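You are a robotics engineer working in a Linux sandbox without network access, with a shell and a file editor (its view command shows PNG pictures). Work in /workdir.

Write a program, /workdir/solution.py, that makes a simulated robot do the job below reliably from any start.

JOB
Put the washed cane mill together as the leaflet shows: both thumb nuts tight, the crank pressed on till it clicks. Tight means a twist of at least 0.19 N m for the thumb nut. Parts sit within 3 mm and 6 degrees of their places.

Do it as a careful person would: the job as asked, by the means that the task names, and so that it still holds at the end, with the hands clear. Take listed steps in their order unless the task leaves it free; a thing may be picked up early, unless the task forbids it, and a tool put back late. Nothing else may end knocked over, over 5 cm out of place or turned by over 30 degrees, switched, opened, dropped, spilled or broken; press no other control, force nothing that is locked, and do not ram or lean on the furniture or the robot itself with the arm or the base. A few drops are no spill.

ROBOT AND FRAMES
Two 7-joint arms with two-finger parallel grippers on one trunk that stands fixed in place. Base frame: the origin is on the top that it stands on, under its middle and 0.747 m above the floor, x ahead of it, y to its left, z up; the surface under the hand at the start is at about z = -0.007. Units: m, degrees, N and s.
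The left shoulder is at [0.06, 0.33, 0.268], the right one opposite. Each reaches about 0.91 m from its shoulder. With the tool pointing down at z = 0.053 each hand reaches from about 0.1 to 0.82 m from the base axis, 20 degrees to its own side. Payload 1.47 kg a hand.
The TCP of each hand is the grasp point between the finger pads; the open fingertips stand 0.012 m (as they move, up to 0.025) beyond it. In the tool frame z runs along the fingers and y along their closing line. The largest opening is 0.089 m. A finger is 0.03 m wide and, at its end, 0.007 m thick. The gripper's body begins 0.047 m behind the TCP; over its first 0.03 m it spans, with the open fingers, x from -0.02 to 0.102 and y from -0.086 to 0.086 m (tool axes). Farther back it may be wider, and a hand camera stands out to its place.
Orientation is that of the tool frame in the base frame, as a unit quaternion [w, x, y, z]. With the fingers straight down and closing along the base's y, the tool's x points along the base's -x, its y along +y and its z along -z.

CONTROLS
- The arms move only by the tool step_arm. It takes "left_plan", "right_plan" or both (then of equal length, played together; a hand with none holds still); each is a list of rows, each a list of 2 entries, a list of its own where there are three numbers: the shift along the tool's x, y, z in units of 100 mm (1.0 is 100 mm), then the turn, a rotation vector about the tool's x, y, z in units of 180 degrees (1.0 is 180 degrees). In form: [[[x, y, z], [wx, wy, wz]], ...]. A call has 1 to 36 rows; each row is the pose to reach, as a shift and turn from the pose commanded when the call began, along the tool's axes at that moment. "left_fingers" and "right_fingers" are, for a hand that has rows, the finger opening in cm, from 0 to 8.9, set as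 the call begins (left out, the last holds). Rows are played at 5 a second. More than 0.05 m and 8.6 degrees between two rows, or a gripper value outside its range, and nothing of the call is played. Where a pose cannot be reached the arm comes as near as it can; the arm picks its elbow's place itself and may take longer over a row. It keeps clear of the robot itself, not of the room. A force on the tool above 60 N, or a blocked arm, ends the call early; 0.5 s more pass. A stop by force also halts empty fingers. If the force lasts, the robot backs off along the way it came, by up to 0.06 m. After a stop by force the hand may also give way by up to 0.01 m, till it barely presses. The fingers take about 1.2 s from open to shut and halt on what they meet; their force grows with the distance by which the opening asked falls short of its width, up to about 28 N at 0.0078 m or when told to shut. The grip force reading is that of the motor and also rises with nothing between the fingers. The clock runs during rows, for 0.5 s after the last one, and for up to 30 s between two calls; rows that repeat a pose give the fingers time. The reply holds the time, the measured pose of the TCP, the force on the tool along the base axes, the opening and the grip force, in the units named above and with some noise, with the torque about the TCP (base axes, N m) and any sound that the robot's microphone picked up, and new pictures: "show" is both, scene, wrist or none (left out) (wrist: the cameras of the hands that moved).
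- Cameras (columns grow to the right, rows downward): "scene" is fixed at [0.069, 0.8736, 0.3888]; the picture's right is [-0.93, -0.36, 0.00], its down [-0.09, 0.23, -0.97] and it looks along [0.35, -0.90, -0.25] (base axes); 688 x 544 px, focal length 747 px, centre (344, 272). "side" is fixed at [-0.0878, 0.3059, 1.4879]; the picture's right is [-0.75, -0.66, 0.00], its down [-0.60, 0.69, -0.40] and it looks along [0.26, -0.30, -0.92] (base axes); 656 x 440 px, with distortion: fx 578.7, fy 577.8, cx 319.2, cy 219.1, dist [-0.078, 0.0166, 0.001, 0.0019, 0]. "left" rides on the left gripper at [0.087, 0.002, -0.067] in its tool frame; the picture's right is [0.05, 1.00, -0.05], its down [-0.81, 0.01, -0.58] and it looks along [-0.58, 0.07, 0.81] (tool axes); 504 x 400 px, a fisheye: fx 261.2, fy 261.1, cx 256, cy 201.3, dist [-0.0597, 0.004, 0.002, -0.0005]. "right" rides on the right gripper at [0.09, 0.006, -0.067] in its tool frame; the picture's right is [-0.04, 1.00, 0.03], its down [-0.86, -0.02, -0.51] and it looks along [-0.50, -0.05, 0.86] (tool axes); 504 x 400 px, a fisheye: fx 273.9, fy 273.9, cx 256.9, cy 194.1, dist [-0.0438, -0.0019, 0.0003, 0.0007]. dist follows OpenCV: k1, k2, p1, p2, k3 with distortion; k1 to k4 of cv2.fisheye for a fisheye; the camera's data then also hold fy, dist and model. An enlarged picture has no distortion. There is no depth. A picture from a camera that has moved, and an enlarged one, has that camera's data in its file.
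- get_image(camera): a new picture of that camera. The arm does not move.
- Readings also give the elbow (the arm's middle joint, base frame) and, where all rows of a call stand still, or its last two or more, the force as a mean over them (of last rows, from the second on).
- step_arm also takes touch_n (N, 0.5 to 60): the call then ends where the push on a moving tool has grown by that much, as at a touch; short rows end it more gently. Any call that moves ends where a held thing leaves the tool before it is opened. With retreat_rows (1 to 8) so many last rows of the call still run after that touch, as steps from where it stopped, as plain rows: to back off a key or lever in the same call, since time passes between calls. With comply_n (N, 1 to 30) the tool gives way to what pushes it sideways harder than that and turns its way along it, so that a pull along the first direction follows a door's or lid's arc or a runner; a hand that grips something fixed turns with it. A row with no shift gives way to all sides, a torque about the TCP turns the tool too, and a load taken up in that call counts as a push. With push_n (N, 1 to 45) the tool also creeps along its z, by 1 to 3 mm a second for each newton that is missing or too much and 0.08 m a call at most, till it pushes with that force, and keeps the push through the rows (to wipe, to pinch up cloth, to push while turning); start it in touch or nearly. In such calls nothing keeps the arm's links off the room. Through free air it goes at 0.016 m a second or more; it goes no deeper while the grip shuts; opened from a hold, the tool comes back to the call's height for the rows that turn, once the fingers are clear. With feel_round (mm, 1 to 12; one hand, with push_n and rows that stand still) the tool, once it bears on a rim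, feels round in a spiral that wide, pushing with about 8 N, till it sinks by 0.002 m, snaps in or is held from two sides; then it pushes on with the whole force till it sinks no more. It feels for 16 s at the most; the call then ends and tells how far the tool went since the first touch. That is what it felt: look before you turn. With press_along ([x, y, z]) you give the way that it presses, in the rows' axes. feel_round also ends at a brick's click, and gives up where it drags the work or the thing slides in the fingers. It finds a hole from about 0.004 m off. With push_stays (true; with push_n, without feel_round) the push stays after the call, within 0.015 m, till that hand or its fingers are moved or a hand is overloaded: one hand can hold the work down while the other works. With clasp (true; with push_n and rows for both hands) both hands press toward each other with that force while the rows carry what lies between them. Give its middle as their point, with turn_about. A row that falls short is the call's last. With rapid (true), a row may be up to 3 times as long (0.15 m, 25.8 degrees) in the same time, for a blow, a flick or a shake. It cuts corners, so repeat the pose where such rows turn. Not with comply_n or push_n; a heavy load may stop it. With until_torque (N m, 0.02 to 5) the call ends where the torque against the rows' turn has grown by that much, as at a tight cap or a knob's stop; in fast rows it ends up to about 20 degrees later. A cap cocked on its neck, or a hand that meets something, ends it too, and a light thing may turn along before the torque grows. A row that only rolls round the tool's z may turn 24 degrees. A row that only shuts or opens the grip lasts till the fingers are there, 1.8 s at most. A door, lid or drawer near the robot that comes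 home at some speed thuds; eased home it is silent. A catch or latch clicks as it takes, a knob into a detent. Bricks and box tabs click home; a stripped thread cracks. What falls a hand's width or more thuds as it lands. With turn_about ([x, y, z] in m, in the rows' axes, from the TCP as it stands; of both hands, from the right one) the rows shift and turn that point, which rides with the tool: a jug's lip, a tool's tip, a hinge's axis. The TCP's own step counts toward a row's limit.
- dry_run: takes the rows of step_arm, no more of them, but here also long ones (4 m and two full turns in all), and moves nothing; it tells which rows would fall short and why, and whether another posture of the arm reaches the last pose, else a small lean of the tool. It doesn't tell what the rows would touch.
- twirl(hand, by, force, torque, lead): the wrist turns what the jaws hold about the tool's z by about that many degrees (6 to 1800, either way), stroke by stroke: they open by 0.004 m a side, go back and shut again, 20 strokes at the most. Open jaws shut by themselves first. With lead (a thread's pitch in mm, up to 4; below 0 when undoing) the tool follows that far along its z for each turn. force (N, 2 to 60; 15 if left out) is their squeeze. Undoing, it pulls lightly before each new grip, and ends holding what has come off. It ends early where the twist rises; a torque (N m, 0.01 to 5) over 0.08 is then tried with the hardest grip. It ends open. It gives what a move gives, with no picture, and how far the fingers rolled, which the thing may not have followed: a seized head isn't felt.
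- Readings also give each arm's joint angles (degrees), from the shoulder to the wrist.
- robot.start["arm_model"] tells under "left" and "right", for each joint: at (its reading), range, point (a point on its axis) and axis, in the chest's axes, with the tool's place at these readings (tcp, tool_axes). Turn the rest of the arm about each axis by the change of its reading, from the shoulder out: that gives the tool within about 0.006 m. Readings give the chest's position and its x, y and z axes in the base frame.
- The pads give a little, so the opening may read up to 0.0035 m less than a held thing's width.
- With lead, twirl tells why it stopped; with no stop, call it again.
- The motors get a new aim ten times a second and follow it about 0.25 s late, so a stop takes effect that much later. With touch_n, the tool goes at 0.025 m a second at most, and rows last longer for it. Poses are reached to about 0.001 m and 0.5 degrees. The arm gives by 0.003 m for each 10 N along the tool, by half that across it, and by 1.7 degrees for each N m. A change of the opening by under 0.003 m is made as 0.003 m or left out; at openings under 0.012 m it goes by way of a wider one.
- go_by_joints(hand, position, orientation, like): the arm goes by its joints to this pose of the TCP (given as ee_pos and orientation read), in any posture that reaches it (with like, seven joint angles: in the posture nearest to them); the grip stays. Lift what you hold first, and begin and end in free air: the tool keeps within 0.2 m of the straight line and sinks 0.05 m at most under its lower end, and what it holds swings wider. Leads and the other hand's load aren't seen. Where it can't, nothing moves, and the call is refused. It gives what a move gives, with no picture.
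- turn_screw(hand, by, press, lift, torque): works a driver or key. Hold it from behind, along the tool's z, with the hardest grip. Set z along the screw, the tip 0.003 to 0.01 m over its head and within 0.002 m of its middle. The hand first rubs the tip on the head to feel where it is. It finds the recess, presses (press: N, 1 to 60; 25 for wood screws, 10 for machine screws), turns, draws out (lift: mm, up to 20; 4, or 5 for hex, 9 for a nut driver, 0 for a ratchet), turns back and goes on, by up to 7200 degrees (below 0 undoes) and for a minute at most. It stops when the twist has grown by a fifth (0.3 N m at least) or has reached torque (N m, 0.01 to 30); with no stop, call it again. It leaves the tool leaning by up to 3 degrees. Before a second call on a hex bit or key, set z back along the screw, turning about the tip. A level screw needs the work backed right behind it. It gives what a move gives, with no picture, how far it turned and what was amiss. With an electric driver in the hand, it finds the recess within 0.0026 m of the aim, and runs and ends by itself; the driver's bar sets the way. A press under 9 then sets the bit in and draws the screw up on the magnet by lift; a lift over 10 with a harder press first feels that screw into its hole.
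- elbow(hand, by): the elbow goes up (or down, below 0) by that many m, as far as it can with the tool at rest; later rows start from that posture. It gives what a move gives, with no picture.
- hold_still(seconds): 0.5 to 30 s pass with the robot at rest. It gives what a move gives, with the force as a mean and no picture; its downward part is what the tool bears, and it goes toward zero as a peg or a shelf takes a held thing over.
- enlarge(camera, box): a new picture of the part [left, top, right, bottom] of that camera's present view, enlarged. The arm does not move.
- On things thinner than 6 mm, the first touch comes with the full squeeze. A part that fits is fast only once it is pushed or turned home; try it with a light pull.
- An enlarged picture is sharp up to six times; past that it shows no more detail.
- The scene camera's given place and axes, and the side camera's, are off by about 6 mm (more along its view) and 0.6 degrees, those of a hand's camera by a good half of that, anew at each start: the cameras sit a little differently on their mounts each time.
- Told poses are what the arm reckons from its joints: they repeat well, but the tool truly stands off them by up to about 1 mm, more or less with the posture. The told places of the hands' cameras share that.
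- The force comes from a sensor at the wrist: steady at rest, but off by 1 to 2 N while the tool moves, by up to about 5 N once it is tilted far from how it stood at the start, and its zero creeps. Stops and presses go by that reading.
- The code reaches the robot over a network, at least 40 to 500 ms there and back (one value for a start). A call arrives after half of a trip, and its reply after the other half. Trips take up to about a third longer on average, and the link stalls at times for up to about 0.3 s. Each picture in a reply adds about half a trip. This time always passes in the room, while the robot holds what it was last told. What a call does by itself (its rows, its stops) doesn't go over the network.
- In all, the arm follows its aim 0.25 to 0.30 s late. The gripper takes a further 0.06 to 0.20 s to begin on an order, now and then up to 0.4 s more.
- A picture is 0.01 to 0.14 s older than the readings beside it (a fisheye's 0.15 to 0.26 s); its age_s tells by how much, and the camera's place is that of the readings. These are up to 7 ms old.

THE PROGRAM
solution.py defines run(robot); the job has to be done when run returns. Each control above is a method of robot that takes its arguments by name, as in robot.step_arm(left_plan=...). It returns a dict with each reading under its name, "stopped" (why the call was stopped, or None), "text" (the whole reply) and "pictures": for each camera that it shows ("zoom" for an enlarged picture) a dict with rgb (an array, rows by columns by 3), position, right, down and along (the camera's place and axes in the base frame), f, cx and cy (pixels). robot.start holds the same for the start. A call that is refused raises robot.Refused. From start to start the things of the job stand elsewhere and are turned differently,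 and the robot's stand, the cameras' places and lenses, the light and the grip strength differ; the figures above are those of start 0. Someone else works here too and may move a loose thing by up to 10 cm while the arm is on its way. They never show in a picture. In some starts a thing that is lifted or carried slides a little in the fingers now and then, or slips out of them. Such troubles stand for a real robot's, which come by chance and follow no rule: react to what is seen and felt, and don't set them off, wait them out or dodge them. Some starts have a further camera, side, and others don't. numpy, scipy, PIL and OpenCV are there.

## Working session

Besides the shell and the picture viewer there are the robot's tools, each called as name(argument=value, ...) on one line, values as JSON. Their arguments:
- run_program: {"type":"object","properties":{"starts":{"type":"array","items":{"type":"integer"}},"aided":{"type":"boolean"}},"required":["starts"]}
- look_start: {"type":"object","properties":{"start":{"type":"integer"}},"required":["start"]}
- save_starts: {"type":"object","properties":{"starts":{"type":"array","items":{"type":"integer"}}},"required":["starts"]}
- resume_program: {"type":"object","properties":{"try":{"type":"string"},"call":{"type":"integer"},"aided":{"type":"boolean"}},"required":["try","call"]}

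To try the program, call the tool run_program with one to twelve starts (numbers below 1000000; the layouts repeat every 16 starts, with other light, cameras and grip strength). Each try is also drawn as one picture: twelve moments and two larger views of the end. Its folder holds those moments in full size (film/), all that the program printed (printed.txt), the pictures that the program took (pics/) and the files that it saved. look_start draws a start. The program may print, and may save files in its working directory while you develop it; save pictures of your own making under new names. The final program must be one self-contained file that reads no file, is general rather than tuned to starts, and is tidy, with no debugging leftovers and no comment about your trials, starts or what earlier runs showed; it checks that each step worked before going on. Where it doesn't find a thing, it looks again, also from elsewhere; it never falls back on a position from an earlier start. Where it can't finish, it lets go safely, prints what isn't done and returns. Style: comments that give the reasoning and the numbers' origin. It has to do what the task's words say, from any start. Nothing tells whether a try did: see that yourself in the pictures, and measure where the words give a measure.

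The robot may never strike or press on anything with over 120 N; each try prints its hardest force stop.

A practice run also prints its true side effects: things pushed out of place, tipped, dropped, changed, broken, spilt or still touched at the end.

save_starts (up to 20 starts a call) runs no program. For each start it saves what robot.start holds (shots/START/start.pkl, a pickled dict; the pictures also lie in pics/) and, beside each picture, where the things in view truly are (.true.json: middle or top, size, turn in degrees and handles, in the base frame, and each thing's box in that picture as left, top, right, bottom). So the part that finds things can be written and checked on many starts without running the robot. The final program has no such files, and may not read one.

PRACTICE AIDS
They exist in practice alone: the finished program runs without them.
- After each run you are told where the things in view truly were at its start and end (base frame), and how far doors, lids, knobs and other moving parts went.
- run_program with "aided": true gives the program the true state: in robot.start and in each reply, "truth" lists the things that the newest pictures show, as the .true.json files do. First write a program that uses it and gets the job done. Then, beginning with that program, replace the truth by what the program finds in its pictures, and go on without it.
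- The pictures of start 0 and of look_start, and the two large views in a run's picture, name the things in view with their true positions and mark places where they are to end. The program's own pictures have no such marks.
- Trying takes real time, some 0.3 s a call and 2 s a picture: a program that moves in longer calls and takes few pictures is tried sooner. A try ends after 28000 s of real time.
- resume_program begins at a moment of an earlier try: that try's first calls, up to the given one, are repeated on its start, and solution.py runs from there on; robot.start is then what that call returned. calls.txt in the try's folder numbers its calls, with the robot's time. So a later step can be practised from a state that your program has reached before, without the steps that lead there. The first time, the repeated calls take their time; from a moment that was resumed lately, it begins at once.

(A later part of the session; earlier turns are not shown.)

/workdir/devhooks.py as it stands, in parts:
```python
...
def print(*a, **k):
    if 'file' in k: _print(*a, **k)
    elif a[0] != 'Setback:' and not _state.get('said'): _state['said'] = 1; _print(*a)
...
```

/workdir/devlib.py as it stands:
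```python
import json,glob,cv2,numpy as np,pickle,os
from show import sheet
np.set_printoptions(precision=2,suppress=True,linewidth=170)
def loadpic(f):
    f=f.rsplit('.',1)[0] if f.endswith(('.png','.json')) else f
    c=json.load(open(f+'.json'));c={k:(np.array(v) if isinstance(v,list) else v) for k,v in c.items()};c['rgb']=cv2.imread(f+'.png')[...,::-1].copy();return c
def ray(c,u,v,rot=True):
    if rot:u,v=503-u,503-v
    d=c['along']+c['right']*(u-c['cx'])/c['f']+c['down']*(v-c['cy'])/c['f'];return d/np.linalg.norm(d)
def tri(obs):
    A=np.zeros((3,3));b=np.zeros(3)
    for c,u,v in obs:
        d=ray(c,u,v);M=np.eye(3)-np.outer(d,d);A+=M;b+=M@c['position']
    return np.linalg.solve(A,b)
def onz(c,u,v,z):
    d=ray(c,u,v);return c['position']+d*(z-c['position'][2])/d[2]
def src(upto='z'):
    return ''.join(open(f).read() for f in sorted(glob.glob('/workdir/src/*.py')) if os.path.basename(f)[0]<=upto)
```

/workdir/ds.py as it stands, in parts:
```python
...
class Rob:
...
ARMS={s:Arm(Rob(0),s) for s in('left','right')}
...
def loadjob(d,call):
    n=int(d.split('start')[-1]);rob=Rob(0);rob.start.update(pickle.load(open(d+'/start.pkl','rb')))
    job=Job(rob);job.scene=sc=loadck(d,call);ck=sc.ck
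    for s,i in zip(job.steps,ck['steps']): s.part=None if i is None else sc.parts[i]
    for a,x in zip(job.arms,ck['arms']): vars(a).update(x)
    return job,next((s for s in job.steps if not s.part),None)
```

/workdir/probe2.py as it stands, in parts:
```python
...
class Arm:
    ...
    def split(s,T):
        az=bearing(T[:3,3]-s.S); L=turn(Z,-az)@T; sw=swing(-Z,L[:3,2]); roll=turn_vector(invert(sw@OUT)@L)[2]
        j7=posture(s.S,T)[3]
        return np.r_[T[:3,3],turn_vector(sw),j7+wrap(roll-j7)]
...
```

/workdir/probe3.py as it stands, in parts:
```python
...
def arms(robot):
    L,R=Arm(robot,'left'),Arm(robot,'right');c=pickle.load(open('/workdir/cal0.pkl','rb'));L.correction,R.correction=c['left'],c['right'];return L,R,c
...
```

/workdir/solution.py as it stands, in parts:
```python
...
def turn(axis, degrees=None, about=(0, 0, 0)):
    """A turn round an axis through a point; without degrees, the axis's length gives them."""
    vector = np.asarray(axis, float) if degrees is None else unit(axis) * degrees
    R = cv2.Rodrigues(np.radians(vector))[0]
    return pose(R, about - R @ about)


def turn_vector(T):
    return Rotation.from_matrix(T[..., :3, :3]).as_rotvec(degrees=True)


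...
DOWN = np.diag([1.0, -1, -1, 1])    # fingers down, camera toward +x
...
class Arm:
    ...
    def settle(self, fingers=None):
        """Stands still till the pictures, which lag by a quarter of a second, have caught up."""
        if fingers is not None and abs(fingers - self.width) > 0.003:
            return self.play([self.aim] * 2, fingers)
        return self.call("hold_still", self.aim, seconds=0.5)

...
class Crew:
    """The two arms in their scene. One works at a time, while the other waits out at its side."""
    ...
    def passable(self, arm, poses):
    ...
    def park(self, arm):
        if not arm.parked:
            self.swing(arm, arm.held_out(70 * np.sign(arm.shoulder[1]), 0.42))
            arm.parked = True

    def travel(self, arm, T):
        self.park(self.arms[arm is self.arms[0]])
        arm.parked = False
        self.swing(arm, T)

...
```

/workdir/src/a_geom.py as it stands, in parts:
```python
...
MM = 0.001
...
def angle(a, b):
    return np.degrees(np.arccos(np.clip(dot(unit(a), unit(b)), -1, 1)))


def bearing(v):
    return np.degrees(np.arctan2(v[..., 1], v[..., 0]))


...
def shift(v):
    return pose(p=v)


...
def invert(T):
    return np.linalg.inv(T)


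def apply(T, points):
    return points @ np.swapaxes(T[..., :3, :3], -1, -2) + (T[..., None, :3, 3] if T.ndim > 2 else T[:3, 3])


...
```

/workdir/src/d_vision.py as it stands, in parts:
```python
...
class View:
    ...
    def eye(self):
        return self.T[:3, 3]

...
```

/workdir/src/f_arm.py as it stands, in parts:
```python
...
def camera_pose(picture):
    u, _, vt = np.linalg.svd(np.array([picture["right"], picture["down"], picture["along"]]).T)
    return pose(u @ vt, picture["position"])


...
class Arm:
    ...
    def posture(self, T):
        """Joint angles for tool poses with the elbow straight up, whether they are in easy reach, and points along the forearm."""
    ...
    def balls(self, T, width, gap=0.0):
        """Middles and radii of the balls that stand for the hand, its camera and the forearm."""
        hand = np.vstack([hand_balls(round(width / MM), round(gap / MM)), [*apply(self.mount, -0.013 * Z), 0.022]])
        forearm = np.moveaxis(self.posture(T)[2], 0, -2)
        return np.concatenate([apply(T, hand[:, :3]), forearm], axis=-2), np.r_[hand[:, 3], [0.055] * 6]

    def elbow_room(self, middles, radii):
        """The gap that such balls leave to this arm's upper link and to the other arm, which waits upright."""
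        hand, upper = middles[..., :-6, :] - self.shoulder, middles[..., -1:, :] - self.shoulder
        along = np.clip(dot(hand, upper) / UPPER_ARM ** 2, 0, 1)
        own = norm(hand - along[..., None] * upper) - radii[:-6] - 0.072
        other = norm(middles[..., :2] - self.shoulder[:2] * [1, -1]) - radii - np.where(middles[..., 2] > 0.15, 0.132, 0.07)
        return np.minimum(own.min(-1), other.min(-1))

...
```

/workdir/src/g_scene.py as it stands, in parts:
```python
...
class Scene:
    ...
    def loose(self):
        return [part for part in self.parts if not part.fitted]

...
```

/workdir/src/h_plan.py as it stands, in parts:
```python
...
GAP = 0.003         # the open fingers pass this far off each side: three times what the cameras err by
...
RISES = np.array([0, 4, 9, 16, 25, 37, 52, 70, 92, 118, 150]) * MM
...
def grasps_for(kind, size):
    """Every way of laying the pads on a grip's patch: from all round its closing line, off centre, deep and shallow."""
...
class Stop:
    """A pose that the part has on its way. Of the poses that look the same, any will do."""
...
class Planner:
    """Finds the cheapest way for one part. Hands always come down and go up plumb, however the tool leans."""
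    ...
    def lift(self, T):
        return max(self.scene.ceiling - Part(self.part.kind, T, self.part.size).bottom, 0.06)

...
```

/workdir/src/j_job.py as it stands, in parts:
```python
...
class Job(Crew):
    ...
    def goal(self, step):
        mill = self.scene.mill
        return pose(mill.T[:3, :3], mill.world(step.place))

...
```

```bash
cd /workdir && export OPENBLAS_NUM_THREADS=1 && cat src/i_crew.py && cat ds.py && python3 t_ch2.py 033_start27 033_start15
```

```text
# ----------------------------------------------------------------------------
# Getting about, and looking round
# ----------------------------------------------------------------------------

SIGHT = unit((-0.36, 0, 1))     # in the tool frame: 20 degrees off the tool, it passes clear of the open fingers
ATTITUDES = np.array([turn(Z, side) @ turn(Y, slant) @ turn(Z, heading - side) @ DOWN @ swing(SIGHT, Z)
                      for slant in (0, 15, 30, 45) for side in range(0, 360 if slant else 1, 30)
                      for heading in range(0, 360, 15)])


class Crew:
    """The two arms in their scene. One works at a time, while the other waits out at its side."""

    def __init__(self, robot):
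        self.arms, self.scene = [Arm(robot, side) for side in ("left", "right")], Scene()

    def passable(self, arm, poses):
        middles, radii = arm.balls(poses, arm.width)
        if np.any(arm.elbow_room(middles, radii) < 0):
            return False
        if arm.held:
            load = apply(arm.hold, arm.held.shape.skin * arm.held.size * MM)
            middles, radii = np.concatenate([middles, apply(poses, load)], axis=-2), np.r_[radii, [0.003] * len(load)]
        return np.all(self.scene.room(middles, radii, self.scene.bodies(arm.held)) > 0.008)

    def swing(self, arm, T):
        """Swings over to T: directly if that way is free, else with the hand drawn in."""
        def free(stops):
            postures = [arm.joints] + [arm.posture(stop)[0] for stop in stops]
            way = [arm.tool_at(joints) for a, b in itertools.pairwise(postures) for joints in np.linspace(a, b, 14)[1:]]
            return self.passable(arm, np.array(way[:-1]))

        start, end = arm.held_out(arm.joints[0], 0.3), arm.held_out(arm.posture(T)[0][0], 0.3)
        for stops in itertools.chain(filter(free, ([T], [start, T], [end, T])), [[start, end, T]] * 2):
            if len(stops) > 1: log('via', len(stops), free(stops))  #D
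            with contextlib.suppress(Refusal):
                for stop in stops:
                    arm.swing_to(stop)
                return
        arm.shunned.append(T)
        raise Refusal("the arm finds no way there")

    def park(self, arm):
        if not arm.parked:
            self.swing(arm, arm.held_out(70 * np.sign(arm.shoulder[1]), 0.42))
            arm.parked = True

    def travel(self, arm, T):
        self.park(self.arms[arm is self.arms[0]])
        arm.parked = False
        self.swing(arm, T)

    def stand_over(self, target, distance, toward=Z, heading=0, arms=None):
        """Brings a camera to look at the target, from as nearly that direction as it can, and returns its arm.
        The hand's heading counts from the line that runs from the shoulder out to the target."""
        choices = []
        for arm in arms or self.arms:
            poses, back = ATTITUDES.copy(), -ATTITUDES[:, :3, :3] @ SIGHT
            poses[:, :3, 3] = target + distance * back - poses[:, :3, :3] @ arm.mount[:3, 3]
            joints, easy, _ = arm.posture(poses)
            # In degrees off the direction: a twisted wrist, the own shoulder in the picture and a change of arms cost too.
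            cramped = np.maximum(0.22 - norm((target + back * 0.28 - arm.shoulder)[:, :2]), 0)
            cost = (angle(back, toward) + np.abs(joints[:, 4]) / 4 + 200 * cramped + 8 * arm.parked
                    + np.abs(wrap(bearing(poses[:, :3, 0]) - bearing(target - arm.shoulder) - heading)) / 6)
            usable = easy & (poses[:, 2, 3] > self.scene.ceiling + 0.03)
            choices += zip(cost[usable], itertools.repeat(arm), poses[usable])
        for _, arm, T in sorted(choices, key=lambda choice: choice[0]):
            if self.passable(arm, T):
                with contextlib.suppress(Refusal):
                    self.travel(arm, T)
                    arm.settle(WIDEST)
                    return arm
        raise Trouble("there is no place to look from")

    def find_mill(self):
        """Looks along the table, from the middle outward, for the mill's base."""
        for y in (0.0, -0.2, 0.2, -0.45, 0.45):
            target = np.array([0.35, y, 0])
            arm = self.stand_over(target, 0.55)
            for _, (mill, *_) in search(arm.look(ball(target, 0.36)[[0, 1, 3, 4]]), [MILL], 0, 1)[:2]:
                view = arm.look(ball(mill.middle, 1.15 * mill.radius))
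                for reach in (0.016, 0.006):
                    fit(mill, [view], reach=reach, give=(0.02,) * 3, lean=(1, 1, 10))
                log('mill', y, mill.support, mill.seen, mill.T[:3, 3] / MM, bearing(mill.T[:3, 0]))  #D
                if mill.support > 0.55 and mill.seen > 400:
                    self.scene.mill = mill
                    return
        raise Trouble("the mill's base is nowhere to be seen")

    def calibrate(self):
        """The hands' cameras sit some millimetres off their told places, and the holes leave about one.
        So each camera sees the mill from seven sides, and what makes all views agree is taken as true:
        the cameras' places, the mill's pose and the kit's size."""
        mill, sightings = self.scene.mill, []
        for arm in sorted(self.arms, key=lambda arm: arm.parked):
            target = mill.world((0, -25, 50))
            for distance, slant, side, heading in ((0.52, 10, 180, 0), (0.33, 20, 110, 110), (0.48, 45, 100, 110), (0.38, 45, 0, 0),
                                                   (0.30, 20, 0, 0), (0.48, 45, -100, -110), (0.33, 20, -110, -110)):
                toward = (turn(Z, bearing(target - arm.shoulder) + side) @ turn(Y, slant))[:3, 2]
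                self.stand_over(target, distance, toward, heading, [arm])
                view = arm.look(ball(mill.middle, 1.05 * mill.radius))
                sightings.append((arm, view, view.T, Part(MILL, mill.T, mill.size)))
            arm.gains = colour_gains([view for owner, view, _, _ in sightings if owner is arm])
        marks = np.array([(-100, 0, 150), (100, 0, 150), (-100, -50, 40), (100, 30, 40)])

        def unpack(x):
            placed = shift(x[12:15] * MM) @ turn(x[15:18], about=mill.T[:3, 3]) @ level
            return {arm: shift(c[:3] * MM) @ turn(c[3:]) for arm, c in zip(self.arms, (x[:6], x[6:12]))}, placed, 1 + x[18] / 100

        def misfit(x):
            corrections, T, size = unpack(x)
            # One picture can't tell a large mill from a near one: the marks scale about the lens.
            errors = [seen * size - apply(invert(told @ corrections[arm]) @ T, marks * size * MM) for arm, told, seen in good]
            return np.r_[np.ravel(np.divide(errors, (0.0004, 0.0004, 0.0008))), x[:12] / np.tile([3, 3, 5, 0.4, 0.4, 0.4], 2), x[15:17] / 0.05, x[18] / 3]

        for reach in (0.014, 0.003):
            good = [(arm, told, apply(invert(view.T), seen.world(marks)) / seen.size) for arm, view, told, seen in sightings
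                    if fit(seen, [view], reach=reach, give=(0.02,) * 3, lean=(1, 1, 2)) > 0.5]
            log('calib', [round(s.support, 2) for *_, s in sightings])  #D
            if any(sum(owner is arm for owner, _, _ in good) < 3 for arm in self.arms):
                raise Trouble("the mill's base doesn't show clearly enough")
            level = shift(mill.T[:3, 3]) @ turn(Z, bearing(mill.T[:3, 0]))
            solution = least_squares(misfit, np.zeros(19), loss="soft_l1", f_scale=1.5)
            log(solution.x.round(2), 'rms', np.std(solution.fun[:-15]) / 2, np.abs(solution.fun[:-15]).reshape(-1, 12).max(1) / 2)  #D
            corrections, mill.T, mill.size = unpack(solution.x)
            for arm, view, told, seen in sightings:
                arm.correction, view.T, seen.T, seen.size = corrections[arm], told @ corrections[arm], mill.T, mill.size

    def survey_views(self, sideways):
        """Pictures of the whole table from six places, at about two pixels a millimetre."""
        mill = self.scene.mill
        for x, y in ((-400, -175), (-400, 175), (0, 175), (0, -175), (400, -175), (400, 130))[::1 if sideways < 0 else -1]:
            arm = self.stand_over(mill.world((x, y, 0)), 0.52, mill.T[:3, :3] @ (sideways, 0.4 if y < 0 else -0.1, 1))
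            for dx, dy in itertools.product((-100, 100), (-90, 90)):
                yield arm.look(mill.world([(x + dx + a, y + dy + b, 0) for a in (-135, 135) for b in (-125, 125)]))

    def survey(self, fallen=False):
        """Looks the table over from two sides, and from further ones while parts are missing."""
        views = []
        for sides in ((-0.3, 0.3), (0,), (-0.6, 0.6)):
            views += [view for side in sides for view in self.survey_views(side)]
            self.scene.find_leaflet(views)
            self.scene.recognise(views, fallen)
            if not any(map(self.scene.short_of, KINDS)):
                break
            fallen = True

    def review(self, arm, point, *without):
        """Checks that the loose parts within the hand's sweep round a point still lie as they did."""
        scene = self.scene
        for part in scene.loose():
            skin = part.world(part.shape.skin)
            if part not in without and norm((skin - point)[:, :2]).min() < 0.13 and arm.faces(skin).all():
                if views := scene.showing(part, [arm.close_up(part)], 0.7):
                    seen = Part(part.kind, part.T, part.size)
                    scene.likeness(seen, views, give=(0.005, 0.005, 0.001), lean=(2, 2, 10), instead_of=part)
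                    log('review', part.kind.name, seen.likeness, 'was', part.likeness, (seen.middle - part.middle) / MM)  #D
                    # In the hand's shadow a dark part shows only faintly.
                    if seen.likeness < FAINT / 2:
                        raise Lost(part, "isn't where it was seen")
                    if seen.likeness > LIKELY:
                        part.T = seen.T

    def seek(self):
        """Looks round the places where parts went missing: they may have been moved by 0.1 m, or have rolled."""
        scene = self.scene
        while scene.lost:
            place, views = scene.lost.pop(), []
            for sides in (((0, -0.3), (0, 0.3)), ((-0.3, 0), (0.3, 0))):
                if any(map(scene.short_of, KINDS)):
                    for side in sides:
                        arm = self.stand_over(place, 0.45, (*side, 1))
                        views += [arm.look(ball(place + (x, y, 0), 0.14)) for x in (-0.07, 0.07) for y in (-0.07, 0.07)]
                    scene.recognise(views, fallen=True)


# dev: load a run's views. from ds import *  (execs all of src)
from devlib import *
import sys,time
exec(src())
def log(*a): pass
NAMES={'flanged bush':BUSH,'long-axle roller':LONG_ROLLER,'short-axle roller':SHORT_ROLLER,'feed plate':FEED_PLATE,'tasting cup':CUP,'juice strainer':STRAINER,'juice chute':CHUTE,'mill top plate':TOP_PLATE,'thumb nut':NUT}
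def records(f):
    out=[]
    with open(f,'rb') as h:
        while True:
            try: out.append(pickle.load(h))
            except EOFError: return out
def mkview(d,r,C=None,gains=None):
    rgb=cv2.imread(sorted(glob.glob(d+'/pics/*_zoom.png'),key=lambda f:int(os.path.basename(f).split('_')[0]))[r['n']-1])[...,::-1].copy()
    v=View(dict(rgb=rgb,f=r['f'],cx=r['cx'],cy=r['cy']),r['C'] if C is None else C,ARMS[r['side']].screens(r['T'],r['w']),r['gains'] if gains is None else gains);v.n=r['n'];v.r=r;return v
def truth(n):
    T={}
    for f in glob.glob(f'shots/{n}/pics/*.true.json'):
        for t in json.load(open(f))['things']:
            if t['name'] in NAMES:T[t['name'],tuple(t['centre'])]=t
    return list(T.values())
class Rob:
    def __init__(s,n): s.start=pickle.load(open(f'shots/{n}/start.pkl','rb'))
ARMS={s:Arm(Rob(0),s) for s in('left','right')}
SURVEYS={0:'runs/013_start0',**{n:f'runs/016_start{n}' for n in(1,2,3,4,5,7,8,9,27,12,13,14)}}
def survey(n):
    d=SURVEYS[n];c=pickle.load(open(d+'/cal.pkl','rb'));sc=Scene();sc.mill=Part(MILL,c['M'],c['size'])
    return sc,[mkview(d,r) for r in records(d+'/views.pkl') if r['n'] in c['survey']]
def overlay(v,bodies,others=(),col=(255,0,255),im=None):
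    im=v.rgb.copy() if im is None else im
    for b in bodies:
        p,_=v.edges_of(b,[o for o in others if o is not b])
        for u in v.project(b.world(p)): im[int(round(u[1])),int(round(u[0]))]=col
    return im
def cropv(v,middle,r,bodies=(),others=(),S=300):
    u=v.project(np.array(middle));s=S/2/(r*v.pixels_per_metre(np.array(middle)))
    im=cv2.warpAffine(v.rgb,np.array([[s,0,S/2-s*u[0]],[0,s,S/2-s*u[1]]]),(S,S),flags=cv2.INTER_CUBIC)
    for b,c in zip(bodies,[(255,0,255),(0,255,255),(255,255,255)]*9):
        for w in (v.project(b.world(v.edges_of(b,[o for o in others if o is not b])[0]))-u)*s+S/2: cv2.circle(im,(int(w[0]+.5),int(w[1]+.5)),1 if S>=400 else 0,c,-1)
    return im
def loadck(d,call=None,parts=True):
    cks=sorted(int(os.path.basename(f)[2:-4]) for f in glob.glob(d+'/ck*.pkl'))
    c=cks[0] if call is None else max(k for k in cks if k<=call)
    ck=pickle.load(open(f'{d}/ck{c}.pkl','rb'));sc=Scene();sc.mill=Part(MILL,ck['M'],ck['size']);K={k.name:k for k in KINDS}
    sc.stand = ck.get('stand') or [(x, 202 + y, z) for x in (119, 551) for y, z in LEAFLET_SECTION]; sc.furniture.append(Shape([Convex(sc.stand)], step=10))
    if parts:
        for k,T,fitted,like in ck['parts']:
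            p=Part(K[k],T,ck['size']);p.fitted,p.likeness=fitted,like;sc.parts.append(p)
    sc.ck=ck;return sc
def views(d,a,b): return [mkview(d,r) for r in records(d+'/views.pkl') if a<=r['call']<=b]
def loadjob(d,call):
    n=int(d.split('start')[-1]);rob=Rob(0);rob.start.update(pickle.load(open(d+'/start.pkl','rb')))
    job=Job(rob);job.scene=sc=loadck(d,call);ck=sc.ck
    for s,i in zip(job.steps,ck['steps']): s.part=None if i is None else sc.parts[i]
    for a,x in zip(job.arms,ck['arms']): vars(a).update(x)
    return job,next((s for s in job.steps if not s.part),None)
033_start27 [ 252. -274.   32.]
(-15, 1) -2.3 l [1 1] j4 76.0 j6 [66. 91.] fl [654. 691.] 652.0 el [17. 17.] cam -16.0 fore 10.0 | r [1 1] j4 171.0 j6 [55. 93.] fl [250. 334.] 246.0 el [96. 88.] cam -11.0 fore 10.0 |
(0, -1) 7.7 l [1 1] j4 86.0 j6 [55. 80.] fl [630. 670.] 627.0 el [-49. -49.] cam 10.0 fore 10.0 | r [0 0] j4 183.0 j6 [51. 87.] fl [193. 300.] 184.0 el [58. 28.] cam 10.0 fore -27.0 |
(0, 1) 8.6 l [1 1] j4 86.0 j6 [55. 80.] fl [630. 670.] 627.0 el [-7. -7.] cam -8.0 fore 10.0 | r [0 0] j4 183.0 j6 [51. 87.] fl [193. 300.] 184.0 el [68. 75.] cam -3.0 fore -27.0 |
(15, -1) 7.4 l [1 1] j4 92.0 j6 [48. 72.] fl [611. 650.] 609.0 el [-52. -57.] cam 10.0 fore 6.0 | r [0 0] j4 196.0 j6 [61. 82.] fl [140. 261.] 131.0 el [16.  7.] cam 8.0 fore -82.0 |
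(15, 1) 7.4 l [1 1] j4 92.0 j6 [48. 72.] fl [611. 650.] 609.0 el [-52. -52.] cam -9.0 fore 6.0 | r [0 0] j4 196.0 j6 [61. 82.] fl [140. 261.] 131.0 el [16. 53.] cam -6.0 fore -82.0 |
033_start15 [ 269. -265.   25.]
(-15, 1) -2.0 l [1 1] j4 78.0 j6 [64. 88.] fl [650. 684.] 649.0 el [36. 36.] cam -6.0 fore 10.0 | r [1 1] j4 168.0 j6 [51. 89.] fl [268. 343.] 265.0 el [116. 109.] cam -11.0 fore 10.0 |
(0, -1) 8.2 l [1 1] j4 87.0 j6 [54. 78.] fl [627. 665.] 625.0 el [-35. -35.] cam 10.0 fore 10.0 | r [0 0] j4 180.0 j6 [43. 82.] fl [209. 305.] 203.0 el [71. 37.] cam 10.0 fore -26.0 |
(0, 1) 8.3 l [1 1] j4 87.0 j6 [54. 78.] fl [627. 665.] 625.0 el [11. 11.] cam -1.0 fore 10.0 | r [0 1] j4 180.0 j6 [43. 82.] fl [209. 305.] 203.0 el [85. 87.] cam -5.0 fore -26.0 |
(15, -1) 7.1 l [1 1] j4 92.0 j6 [48. 71.] fl [610. 646.] 609.0 el [-35. -45.] cam 10.0 fore 8.0 | r [0 0] j4 193.0 j6 [39. 76.] fl [154. 263.] 149.0 el [30. 16.] cam 10.0 fore -64.0 |
(15, 1) 7.1 l [1 1] j4 92.0 j6 [48. 71.] fl [610. 646.] 609.0 el [-35. -35.] cam -2.0 fore 8.0 | r [0 0] j4 193.0 j6 [39. 76.] fl [154. 263.] 149.0 el [30. 65.] cam -2.0 fore -64.0 |
```

```bash
cd /workdir && export OPENBLAS_NUM_THREADS=1 && ls shots | tr '\n' ' ' && cat > t_ch3.py <<'E'
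from ds import *
np.set_printoptions(precision=1,suppress=True,linewidth=200)
M=np.array([[Arm(Rob(n),s).mount[:3,3]/MM for s in('left','right')] for n in os.listdir('shots')]).reshape(-1,3)
print(M.min(0),M.max(0))
for d in sys.argv[1:]:
    job,step=loadjob('runs/'+d,99999); sc=job.scene
    p=[p for p in sc.loose() if p.kind is step.kind][0]; pl=Planner(job,p); goal=Stop(job.goal(step),pl.turns,True)
    print(d,goal.T[:3,3]/MM,p.size,[apply(a.mount,-0.013*Z)/MM for a in job.arms], bearing(sc.mill.T[:3,0]))
    for g in grasps_for(p.kind,p.size):
        T=goal.T@g.T
        if g.final and angle(T[:3,2],-Z)<2 and g.T[1,0]>0:
            room=sc.room(apply(T,g.hand[:,:3])+RISES[:,None,None]*Z,g.hand[:,3],pl.bodies).min()
            arm=job.arms[0]
            ends=np.array([T,shift(pl.lift(goal.T)*Z)@T]); j,e,_=arm.posture(ends); m,r=arm.balls(ends,g.width,GAP)
            print(g.T[:3,3]/MM,round(g.cost,1),'room',round(room/MM,1),'el',arm.elbow_room(m,r)/MM,'cam',(sc.room(m[:,-7:-6],r[-7:-6],pl.bodies).min()/MM).round(1))
E
python3 t_ch3.py 033_start27 033_start15
```

```text
0 1 10 1001 12 13 14 15 16 2 27 3 4 43 5 500002 6 7 8 9 [ 84.   -4.7 -69.6] [ 95.6   6.2 -63. ]
033_start27 [ 251.9 -273.7   31.7] 1.0450814795808834 [array([ 91.9,  -0.1, -74.7]), array([ 96.5,   1.1, -76.7])] -93.9215102275932
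[ -0.  -16.7  47.7] 1.9 room 8.6 el [-7.5 -7.5] cam -8.1
[ -0.  -16.7  45.2] 1.1 room 6.5 el [-7.5 -7.5] cam -8.1
[ -0.  -16.7  43.2] 0.4 room 4.5 el [-7.5 -7.5] cam -8.1
[ -0.  -16.7  40.9] 0.3 room 2.2 el [-7.5 -7.5] cam -8.5
[ -0.  -16.7  35.4] 0.3 room -2.5 el [-7.5 -7.5] cam -14.0
[ -0.  -22.2  45.2] 1.6 room 6.5 el [-12.4 -12.4] cam -13.5
[ -0.  -22.2  43.2] 0.9 room 4.5 el [-12.4 -12.4] cam -13.5
[ -0.  -22.2  40.9] 0.8 room 2.2 el [-12.4 -12.4] cam -13.5
[ -0.  -22.2  35.4] 0.8 room -3.3 el [-12.4 -12.4] cam -14.0
[  0.  -11.2  45.2] 1.6 room 6.5 el [-2.5 -2.5] cam -4.4
[  0.  -11.2  43.2] 0.9 room 5.0 el [-2.5 -2.5] cam -6.4
[  0.  -11.2  40.9] 0.8 room 3.0 el [-2.5 -2.5] cam -8.7
[  0.  -11.2  35.4] 0.8 room -2.5 el [-2.5 -2.5] cam -14.2
[ -0.  -27.7  45.2] 2.1 room 6.5 el [-17.2 -17.2] cam -18.8
[ -0.  -27.7  43.2] 1.5 room 4.5 el [-17.2 -17.2] cam -18.8
[ -0.  -27.7  40.9] 1.4 room 2.2 el [-17.2 -17.2] cam -18.8
[ -0.  -27.7  35.4] 1.4 room -3.3 el [-17.2 -17.2] cam -18.8
[ 0.  -5.7 45.2] 2.1 room 4.0 el [2.5 2.5] cam -3.7
[ 0.  -5.7 43.2] 1.5 room 4.0 el [2.5 2.5] cam -5.6
[ 0.  -5.7 40.9] 1.4 room 3.0 el [2.5 2.5] cam -7.7
[ 0.  -5.7 35.4] 1.4 room -2.5 el [2.5 2.5] cam -12.7
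033_start15 [ 269.  -264.9   24.6] 1.0316921785776594 [array([ 98.7,   5.7, -78.1]), array([ 94.6,  -3.5, -79.2])] -90.78785977971623
[ -0.  -16.5  47.4] 1.9 room 8.3 el [10.7 10.7] cam -1.2
[ -0.  -16.5  44.9] 1.1 room 6.2 el [10.7 10.7] cam -1.2
[ -0.  -16.5  42.9] 0.4 room 4.4 el [10.7 10.7] cam -1.9
[ -0.  -16.5  40.7] 0.3 room 2.2 el [10.7 10.7] cam -4.1
[ -0.  -16.5  35.2] 0.4 room -1.8 el [10.7 10.7] cam -9.2
[ -0.  -22.   44.9] 1.6 room 6.2 el [5.6 5.6] cam -4.4
[ -0.  -22.   42.9] 0.9 room 4.4 el [5.6 5.6] cam -4.4
[ -0.  -22.   40.7] 0.8 room 2.2 el [5.6 5.6] cam -4.4
[ -0.  -22.   35.2] 0.8 room -3.3 el [5.6 5.6] cam -9.6
[  0.  -11.   44.9] 1.6 room 6.2 el [15.8 15.8] cam -0.0
[  0.  -11.   42.9] 0.9 room 4.8 el [15.8 15.8] cam -0.4
[  0.  -11.   40.7] 0.8 room 3.2 el [15.8 15.8] cam -2.4
[  0.  -11.   35.2] 0.8 room -1.0 el [15.8 15.8] cam -7.3
[ -0.  -27.5  44.9] 2.2 room 6.4 el [0.6 0.6] cam -9.4
[ -0.  -27.5  42.9] 1.5 room 4.4 el [0.6 0.6] cam -9.4
[ -0.  -27.5  40.7] 1.4 room 2.2 el [0.6 0.6] cam -9.4
[ -0.  -27.5  35.2] 1.4 room -3.3 el [0.6 0.6] cam -9.6
[ 0.  -5.5 44.9] 2.2 room 3.2 el [20.9 20.9] cam 2.3
[ 0.  -5.5 42.9] 1.5 room 3.2 el [20.9 20.9] cam 2.0
[ 0.  -5.5 40.7] 1.4 room 3.2 el [20.9 20.9] cam 0.2
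[ 0.  -5.5 35.2] 1.4 room -1.0 el [20.9 20.9] cam -4.0
```

```bash
cd /workdir && export OPENBLAS_NUM_THREADS=1 && cat > t_cam.py <<'E'
from ds import *
np.set_printoptions(precision=1,suppress=True,linewidth=200)
D=pickle.load(open('runs/009_start0/data.pkl','rb'))
print(type(D), len(D))
for i,r in enumerate(D if isinstance(D,list) else D.values()):
    print(i,{k:(v if isinstance(v,(str,int,float)) else type(v).__name__) for k,v in r.items()}) if 'hand' in str(r.get('name')) else None
E
python3 t_cam.py; ls *.py | tr '\n' ' '
```

```text
<class 'list'> 193
187 {'name': 'hand', 'hand': 'right', 'T': 'ndarray', 'other': 'ndarray', 'w': 0.0888, 'wo': 0.0888, 'pic': 'dict'}
188 {'name': 'hand', 'hand': 'right', 'T': 'ndarray', 'other': 'ndarray', 'w': 0.0888, 'wo': 0.0888, 'pic': 'dict'}
189 {'name': 'hand', 'hand': 'right', 'T': 'ndarray', 'other': 'ndarray', 'w': 0.0888, 'wo': 0.0888, 'pic': 'dict'}
190 {'name': 'hand', 'hand': 'right', 'T': 'ndarray', 'other': 'ndarray', 'w': 0.0888, 'wo': 0.0264, 'pic': 'dict'}
191 {'name': 'hand', 'hand': 'right', 'T': 'ndarray', 'other': 'ndarray', 'w': 0.0888, 'wo': 0.0264, 'pic': 'dict'}
192 {'name': 'hand', 'hand': 'right', 'T': 'ndarray', 'other': 'ndarray', 'w': 0.0888, 'wo': 0.0264, 'pic': 'dict'}
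cal0.py devhooks.py devlib.py devtail.py dimfit.py ds.py ed.py fit_crank.py fit_mill.py fit_mill2.py fit_more.py fit_parts.py ins.py mosaic.py p_cap.py p_nut.py p_self.py p_show.py p_show2.py p_small.py p_survey.py p_yaw.py probe2.py probe3.py probe_base.py res.py rp.py show.py solution.py st.py survey_probe.py t0.py t1.py t2.py t_cal.py t_cal2.py t_cal3.py t_cam.py t_ch.py t_ch2.py t_ch3.py t_clear.py t_det.py t_det2.py t_det3.py t_f.py t_fall.py t_marg.py t_p2.py t_plan.py t_prof.py t_rec.py t_self.py t_st.py t_x.py tile.py vv.py 
```

```bash
cd /workdir && export OPENBLAS_NUM_THREADS=1 && cat > t_cam.py <<'E'
from ds import *
np.set_printoptions(precision=1,suppress=True,linewidth=200)
D=pickle.load(open('runs/009_start0/data.pkl','rb'))
c=pickle.load(open('cal0.pkl','rb')); print({k:type(v) for k,v in c.items()} if isinstance(c,dict) else type(c))
corr=c['right'] if 'right' in c else (c['corr']['right'] if 'corr' in c else np.eye(4))
ims=[]
for r in D[187:190]:
    p=r['pic']; C=camera_pose(p)@corr; im=p['rgb'].copy()
    for back,rad,col in((0.013,0.022,(255,0,255)),(0.02,0.02,(0,255,255)),(0,0.001,(255,255,0))):
        q=apply(invert(C)@r['other'],apply(ARMS['left'].mount,-back*Z))
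        cv2.circle(im,(int(p['cx']+p['f']*q[0]/q[2]),int(p['cy']+p['f']*q[1]/q[2])),int(p['f']*rad/q[2]+.5),col,1)
    ims.append(im)
cv2.imwrite('v/a.png',np.hstack(ims)[...,::-1])
E
python3 t_cam.py
```

```text
{'left': <class 'numpy.ndarray'>, 'right': <class 'numpy.ndarray'>, 'M': <class 'numpy.ndarray'>, 'size': <class 'numpy.float64'>}
```

View /workdir/v/a.png

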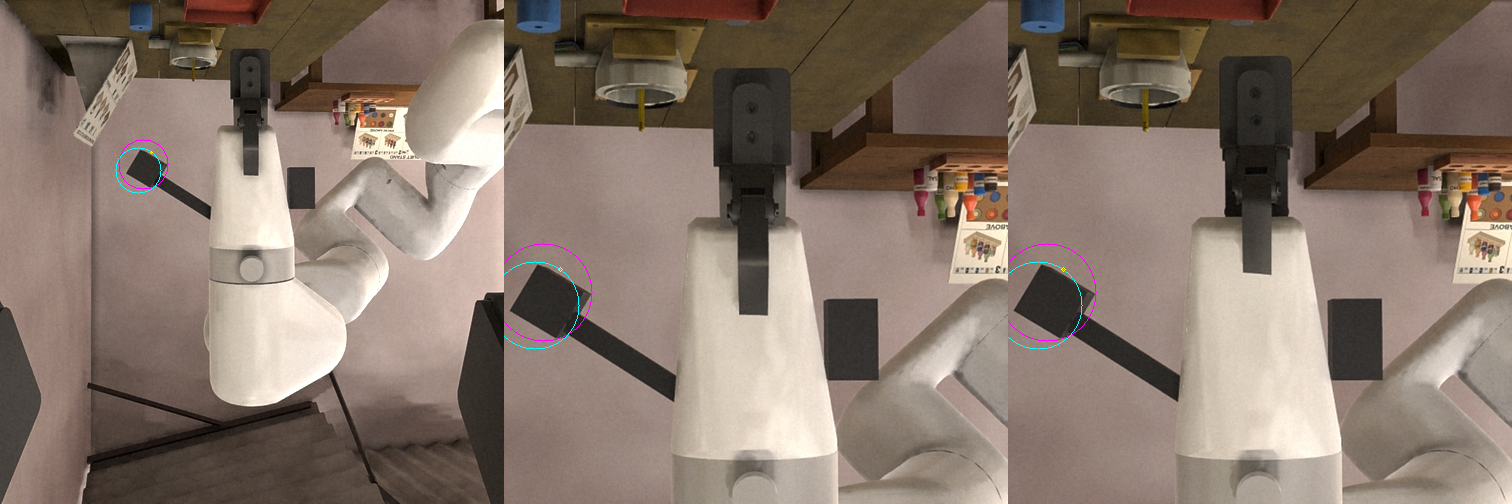

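```bash
cd /workdir && cat build.sh && cat devhooks.py | head -90 && cat devtail.py && cat p_self.py | head -40; grep -n "robot's body" runs/033_start14/replies.txt | head -3 | cut -c1-400
```

```text
#!/bin/bash
# build.sh dev ["python lines"]  |  build.sh final
cd /workdir
if [ "$1" = final ]; then cat src/*.py | grep -v '#D$' > solution.py
else (cat src/*.py devhooks.py; echo "$2"; cat devtail.py) > solution.py; fi
python3 -c "import solution" && wc -l solution.py

# ---- dev only
import pickle, time as _time, traceback as _tb
np.set_printoptions(precision=2, suppress=True, linewidth=200)
_state = dict(t=0.0, n=0, calls=0, truth=None)
def log(*a):
    print(f"[{_state['t']:.0f}s c{_state['calls']} cpu{_time.process_time():.0f}]", *[round(float(x), 2) if isinstance(x, (float, np.floating)) else np.array(x) if isinstance(x, list) else x for x in a], file=open('log.txt', 'a'))
_call, _look = Arm.call, Arm.look
def _dcall(self, control, aim=None, **k):
    _state['calls'] += 1
    try: r = _call(self, control, aim, **k)
    except Refusal as e:
        _state['calls'] -= 1; log('REFUSED', str(e)[:200], self.side, k.get('position'), k.get('like')); raise
    _state['t'] = r['t']
    opts = {a: b for a, b in k.items() if not a.endswith('_plan') and a not in ('position', 'orientation', 'like', 'hand')}
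    print(_state['calls'], self.side, control, opts, '->', r['text'].replace('\n', ' | '), file=open('replies.txt', 'a'))
    return r
def _dlook(self, points):
    _state['calls'] += 1
    v = _look(self, points)
    v.n = _state['n'] = _state['n'] + 1
    with open('views.pkl', 'ab') as f:
        pickle.dump(dict(n=v.n, call=_state['calls'], side=self.side, T=self.T, w=self.width, C=v.T, gains=self.gains, f=v.f, cx=v.centre[0] + .5, cy=v.centre[1] + .5), f)
    return v
Arm.call, Arm.look = _dcall, _dlook
# checkpoints: state before each carry, for resume_program (RESUME = path of a ck file)
import os as _os
RESUME = None
def _checkpoint(self):
    sc = self.scene
    pickle.dump(dict(calls=_state['calls'], M=sc.mill.T, stand=getattr(sc, 'stand', None), size=sc.mill.size, parts=[(p.kind.name, p.T, p.fitted, p.likeness) for p in sc.parts],
                     steps=[sc.parts.index(s.part) if s.part else None for s in self.steps],
                     arms=[dict(mount=a.mount, correction=a.correction, gains=a.gains, parked=a.parked) for a in self.arms]), open(f"ck{_state['calls']}.pkl", 'wb'))
    if not _os.path.exists('start.pkl'):
        st = self.arms[0].robot.start
        pickle.dump(dict(arm_model=st['arm_model'], pictures={s: st['pictures'][s] for s in ('left', 'right')}), open('start.pkl', 'wb'))
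Job.checkpoint = _checkpoint
def restore(job, f):
    ck = pickle.load(open(f, 'rb')); sc = job.scene; sc.mill = Part(MILL, ck['M'], ck['size']); K = {k.name: k for k in KINDS}
    sc.stand = ck.get('stand') or [(x, 202 + y, z) for x in (119, 551) for y, z in LEAFLET_SECTION]; sc.furniture.append(Shape([Convex(sc.stand)], step=10))
    for k, T, fitted, like in ck['parts']:
        p = Part(K[k], T, ck['size']); p.fitted, p.likeness = fitted, like; sc.parts.append(p)
    for s, i in zip(job.steps, ck['steps']): s.part = None if i is None else sc.parts[i]
    for a, d in zip(job.arms, ck['arms']): vars(a).update(d)
    _state['calls'] = ck['calls']
_init, _look_round, _advance = Job.__init__, Job.look_round, Job.advance
def _dinit(self, robot):
    if RESUME: robot.start.update(pickle.load(open(_os.path.dirname(RESUME) + '/start.pkl', 'rb')))
    _init(self, robot)
Job.__init__ = _dinit
Job.look_round = lambda self: restore(self, RESUME) if RESUME else _look_round(self)
UPTO = 99
class _Enough(Exception): pass
def _dadvance(self, step):
    if self.steps.index(step) >= UPTO: raise _Enough
    _advance(self, step)
Job.advance = _dadvance
_print = print
def print(*a, **k):
    if 'file' in k: _print(*a, **k)
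    elif a[0] != 'Setback:' and not _state.get('said'): _state['said'] = 1; _print(*a)
MESS = ()
def _mess(self):
    sc = self.scene
    for part in [p for K in (NUT, FEED_PLATE, CHUTE, STRAINER) for p in sc.parts if p.kind is K]:
        for rest in ([swing(X, Z), turn(Y, 180)] if part.kind in (NUT, STRAINER) else part.kind.falls[:1]):
            def go():
                pl = Planner(self, part); ends = pl.resting_stops([rest], above=0.008)
                for _ in range(2):
                    c = Planner(self, part).route(ends, pl.resting_stops([part.attitude]))
                    if not c.arm: raise Trouble('mess: no route')
                    log('== mess', part.kind.name, c.cost)
                    self.take(c); self.set_down(c.arm, [c.stop])
                    if c.stop in ends: break
            if part in sc.parts: self.attempt(self.clear_hands, go); self.attempt(self.clear_hands, self.seek)
    for p in [p for p in sc.parts if p.kind in (NUT, FEED_PLATE, CHUTE, STRAINER)]:
        log('messed', p.kind.name, p.middle / MM, angle(p.T[:3, 2], Z)); sc.forget(p)
    sc.doubts = []
def _dlook_round(self):
    restore(self, RESUME) if RESUME else _look_round(self)
    if int(_os.getcwd().split('start')[-1]) in MESS: _mess(self)
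Job.look_round = _dlook_round

_run = run
def run(robot):
    try:
        _run(robot)
    except _Enough:
        pass
    except Exception:
        log('CRASH', _tb.format_exc()); print('CRASH')
    log('END')
def run(robot):
    c=Crew(robot)
    for a in sorted(c.arms,key=lambda a:-a.T[1,3]*np.sign(a.shoulder[1])): c.park(a)
    seed=int(abs(robot.start['left_ee_pos'][0])*1e4);rng=np.random.default_rng(seed);out=[]
    pole=Body(STANDS[2],np.eye(4))
    for a in c.arms:
        n=0;sg=np.sign(a.shoulder[1])
        while n<70:
            T=shift((rng.uniform(0,0.35),sg*rng.uniform(-.3,.6),rng.uniform(.24,.42)))@turn(Z,rng.uniform(0,360))@turn(Y,rng.uniform(0,55))@turn(Z,rng.uniform(0,360))@DOWN
            j,ok,f=a.posture(T)
            if not ok: continue
            m,r=a.balls(T,WIDEST)
            dp=(pole.distance(m,1)-r).min()
            up=np.linspace(a.shoulder,f[-1],8);ds=(norm(m[:-6,None]-up).min(1)-r[:-6]-0.06).min()
            if not (-0.01<(dp if n%2 else ds)<0.09 and (ds if n%2 else dp)>0.09):continue
            n+=1;j0=a.joints
            try: o=a.swing_to(T);res=o['stopped'] or 'ok'
            except Trouble as e: res=str(e)
            out.append(dict(side=a.side,T=T,j=j,j0=j0,got=a.joints,dp=dp,ds=ds,res=res,err=norm(a.T[:3,3]-T[:3,3])))
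            pickle.dump(out,open('self.pkl','wb'))
        a.parked=False;c.park(a)
403:627 left step_arm {} -> t: 910.2 | left_ee_pos: [0.1673, 0.3127, 0.1066] | left_orientation: [0.015, 0.951, 0.079, -0.298] | left_ft_force: [0.6, -0.2, -0.7] | left_torque: [0.02, 0.13, -0.01] | left_gripper_width: 0.0327 | left_gripper_force: 0.2 | left_joint angles: [-0.4, -31.9, 0.4, 167.8, 4.6, 78.6, 7.1] | left_elbow: [-0.05, 0.329, 0.5449] | left hand out of reach, approached as far as t
416:644 left step_arm {} -> t: 949.4 | left_ee_pos: [0.1678, 0.3121, 0.1066] | left_orientation: [0.01, 0.951, 0.079, -0.298] | left_ft_force: [0.5, 0.1, -1.0] | left_torque: [-0.02, 0.15, 0.02] | left_gripper_width: 0.0332 | left_gripper_force: 0.1 | left_joint angles: [0.0, -31.7, 0.6, 167.6, 4.5, 78.6, 7.7] | left_elbow: [-0.0489, 0.3288, 0.5449] | left hand out of reach, approached as far as t
429:661 left step_arm {} -> t: 989.2 | left_ee_pos: [0.1676, 0.3118, 0.1054] | left_orientation: [0.007, 0.951, 0.08, -0.3] | left_ft_force: [0.4, 0.0, -0.7] | left_torque: [-0.01, 0.11, 0.02] | left_gripper_width: 0.0335 | left_gripper_force: 0.0 | left_joint angles: [0.4, -31.2, 0.6, 167.6, 4.4, 78.3, 8.3] | left_elbow: [-0.0469, 0.33, 0.5459] | left hand out of reach, approached as far as the a
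```

```bash
cd /workdir && export OPENBLAS_NUM_THREADS=1 && python3 - <<'E'
import json,glob
for n in (0,16,27,43,9,1001,2,500002,14):
    out=[]
    for f in glob.glob(f'shots/{n}/pics/000_scene.true.json'):
        for t in json.load(open(f))['things']:
            if 'mill' in t['name'] and 'top' not in t['name'] or 'chute' in t['name']: out.append((t['name'],t['centre']))
    print(n,out)
E
sed -n 1,75p src/g_scene.py
```

```text
0 [('juice chute', [0.407, -0.664, 0.002])]
16 [('juice chute', [0.408, -0.667, 0.002])]
27 [('juice chute', [0.396, -0.762, 0.009])]
43 [('juice chute', [0.397, -0.763, 0.009])]
9 [('juice chute', [0.453, -0.25, 0.011])]
1001 [('juice chute', [0.459, -0.245, 0.011])]
2 [('juice chute', [0.182, -0.109, 0.006])]
500002 [('juice chute', [0.181, -0.109, 0.006])]
14 [('juice chute', [0.416, -0.346, 0.015])]
# ----------------------------------------------------------------------------
# What is known to stand on the table
# ----------------------------------------------------------------------------

DOUBT = 0.87        # a find counts for less if seen from one side only, or if it came to nothing before
FAINT, LIKELY, SURE = 0.4, 0.52, 0.72       # likenesses: real parts reach 0.6 to 0.95, chance matches seldom 0.5


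class Scene:
    def __init__(self):
        self.mill, self.parts, self.furniture = None, [], [WALL]
        self.lost = []      # where parts were last seen that have not been looked for since
        self.doubts = []    # finds that came to nothing

    @property
    def level(self):
        return self.mill.T[2, 3] if self.mill else 0.0

    @property
    def ceiling(self):
        """The height that clears the studs (0.16 m) and whatever has been fitted so far by 25 mm."""
        return max([self.level + 0.165] + [part.world(part.shape.corners)[:, 2].max() for part in self.parts if part.fitted]) + 0.025

    def fixtures(self):
        fixed = [Body(shape, np.eye(4)) for shape in STANDS]
        if mill := self.mill:
            fixed += [Body(shape, mill.T @ shift(np.multiply(middle, MM)), mill.size) for middle, shape in BOARDS]
            fixed += [mill, *(Body(shape, mill.T) for shape in self.furniture)]
        return fixed

    def find_leaflet(self, views):
        """The leaflet's stand may be in a hand's way. Its foot is the long line at which the table turns white."""
        x, y = np.meshgrid(np.arange(-60, TABLE_X[1] - 4, 2), np.arange(150, 290, 2))
        ground = apply(self.mill.T, np.stack([x, y, 0 * x], -1).reshape(-1, 3) * MM)
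        whiteness = np.ma.masked_all((len(views), len(ground)))
        for row, view in zip(whiteness, views):
            seen = view.visible(ground, [self.mill])
            u, v = view.project(ground[seen]).round().astype(int).T
            row[seen] = view.rgb[v, u].min(1)
        whiteness = np.ma.median(whiteness, axis=0).reshape(x.shape)
        rim = (whiteness[3:] > whiteness[:-3] + 45).filled(False)
        xs, ys = x[0, rim.any(0)], y[rim.argmax(0) + 2, 0][rim.any(0)]
        on_line = max((np.abs(ys - at - slope * (xs - 330)) < 4 for at in y[:, 0] for slope in np.arange(-0.2, 0.2, 0.01)), key=np.sum)
        log('leaflet', on_line.sum())  #D
        if on_line.sum() > 60:
            # Chance finds further along the line stand alone; the sheet's own lie close together.
            on_line &= np.sum(np.abs(xs - xs[on_line, None]) < 60, axis=0) > 18
            foot, ends = np.polyfit(xs[on_line], ys[on_line], 1), xs[on_line][[0, -1]] + (-8, 8)
            log(ends, np.polyval(foot, ends))  #D
            corners = [(end - foot[0] * back, np.polyval(foot, end) + back, up) for end in ends for back, up in LEAFLET_SECTION]
            self.stand = corners  #D
            self.furniture = [WALL, Shape([Convex(corners)], step=10)]

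    def bodies(self, *without):
        return [body for body in self.fixtures() + self.parts if body not in without]

    def room(self, middles, radii, bodies, enough=0.01, table=True):
        """The narrowest gap between each set of balls and the table or the bodies, counted up to `enough`."""
        points, reach = middles.reshape(-1, 3), np.broadcast_to(radii, middles.shape[:-1]).ravel()
        gaps = np.minimum(points[:, 2] - (self.level if table else -np.inf) - reach, enough)
        low, high = (points.T - reach - enough), (points.T + reach + enough)
        for body in bodies:
            corners = body.world(body.shape.corners)
            near = np.flatnonzero(low[2] < corners[:, 2].max())
            for i in (1, 0):
                near = near[(low[i, near] < corners[:, i].max()) & (high[i, near] > corners[:, i].min())]
            if len(near):
                gaps[near] = np.minimum(gaps[near], body.distance(points[near]) - reach[near])
        return gaps.reshape(middles.shape[:-1]).min(-1)

    def lay_down(self, part, eye):
        """One picture hardly tells how far off a small part is: slide it along the line of sight till it rests."""
        ray = (eye - part.middle) / (eye - part.middle)[2]
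        hull = part.world(part.shape.skin)
        lifts = self.level - hull[:, 2].min() + np.arange(0, 0.055, 0.0015)
```

```bash
cd /workdir && export OPENBLAS_NUM_THREADS=1 && sed -n 403p runs/033_start14/replies.txt | cut -c340-700; cat > p_col.py <<'E'
def run(robot):
    c=Crew(robot)
    for a in sorted(c.arms,key=lambda a:-a.T[1,3]*np.sign(a.shoulder[1])): c.park(a)
    seed=int(_os.getcwd().split('start')[-1]);rng=np.random.default_rng(seed);out=[]
    for a in c.arms:
      sg=np.sign(a.shoulder[1])
      for own in (True,False):
        n=0
        col=a.shoulder*[1,1 if own else -1,0]
        while n<(45 if own else 20):
            az=rng.uniform(-70,70) if own else sg*rng.uniform(0,60)
            u=turn(Z,az)[:3,0]; z=rng.choice([0.03,0.075])
            lean=rng.choice([0,0,15,15,30,45,60] if own else [0,0,15])
            R=turn(Z,rng.uniform(0,360))@turn(Y,lean)@turn(Z,rng.uniform(0,360))@DOWN
            if abs(R[2,1])>0.5: continue
            r0=0.27
            T=shift(col+r0*u+(z+0.19)*Z)@R
            j,ok,f=a.posture(T)
            if not ok or not a.posture(shift(-0.19*Z)@T)[1] or not c.passable(a,T): continue
            n+=1
            try: c.travel(a,T); a.settle(0.033)
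            except Trouble as e: continue
            P=np.array([shift(-0.19*Z*k/3)@T for k in (1,2,3)]+[shift(-0.19*Z-u*0.006*k)@T for k in range(1,34)])
            steps=invert(a.aim)@P
            rows=np.stack([steps[:,:3,3]*10,turn_vector(steps)/180],axis=1)
            try: r=robot.dry_run(**{a.side+'_plan':rows.tolist()})
            except robot.Refused as e: r={'text':'REFUSED '+str(e)}
            out.append(dict(side=a.side,own=own,P=P,text=r['text'],keys=list(r),lean=lean,az=az))
            pickle.dump(out,open('col.pkl','wb'))
      a.parked=False;c.park(a)
E
cat src/*.py devhooks.py p_col.py > solution.py && python3 -c "import solution"
```

```text
 0.5449] | left hand out of reach, approached as far as the arm can: row 13 (row 13: the arm would meet the robot's body; short by 0.013 m and 0.0 degrees) | right_ee_pos: [0.2038, -0.7246, 0.3782] | right_orientation: [0.0, 0.82, -0.573, 0.0] | right_ft_force: [-0.4, 0.4, -0.4] | right_torque: [-0.06, -0.04, 0.04] | right_gripper_width: 0.0888 | right_grippe
```

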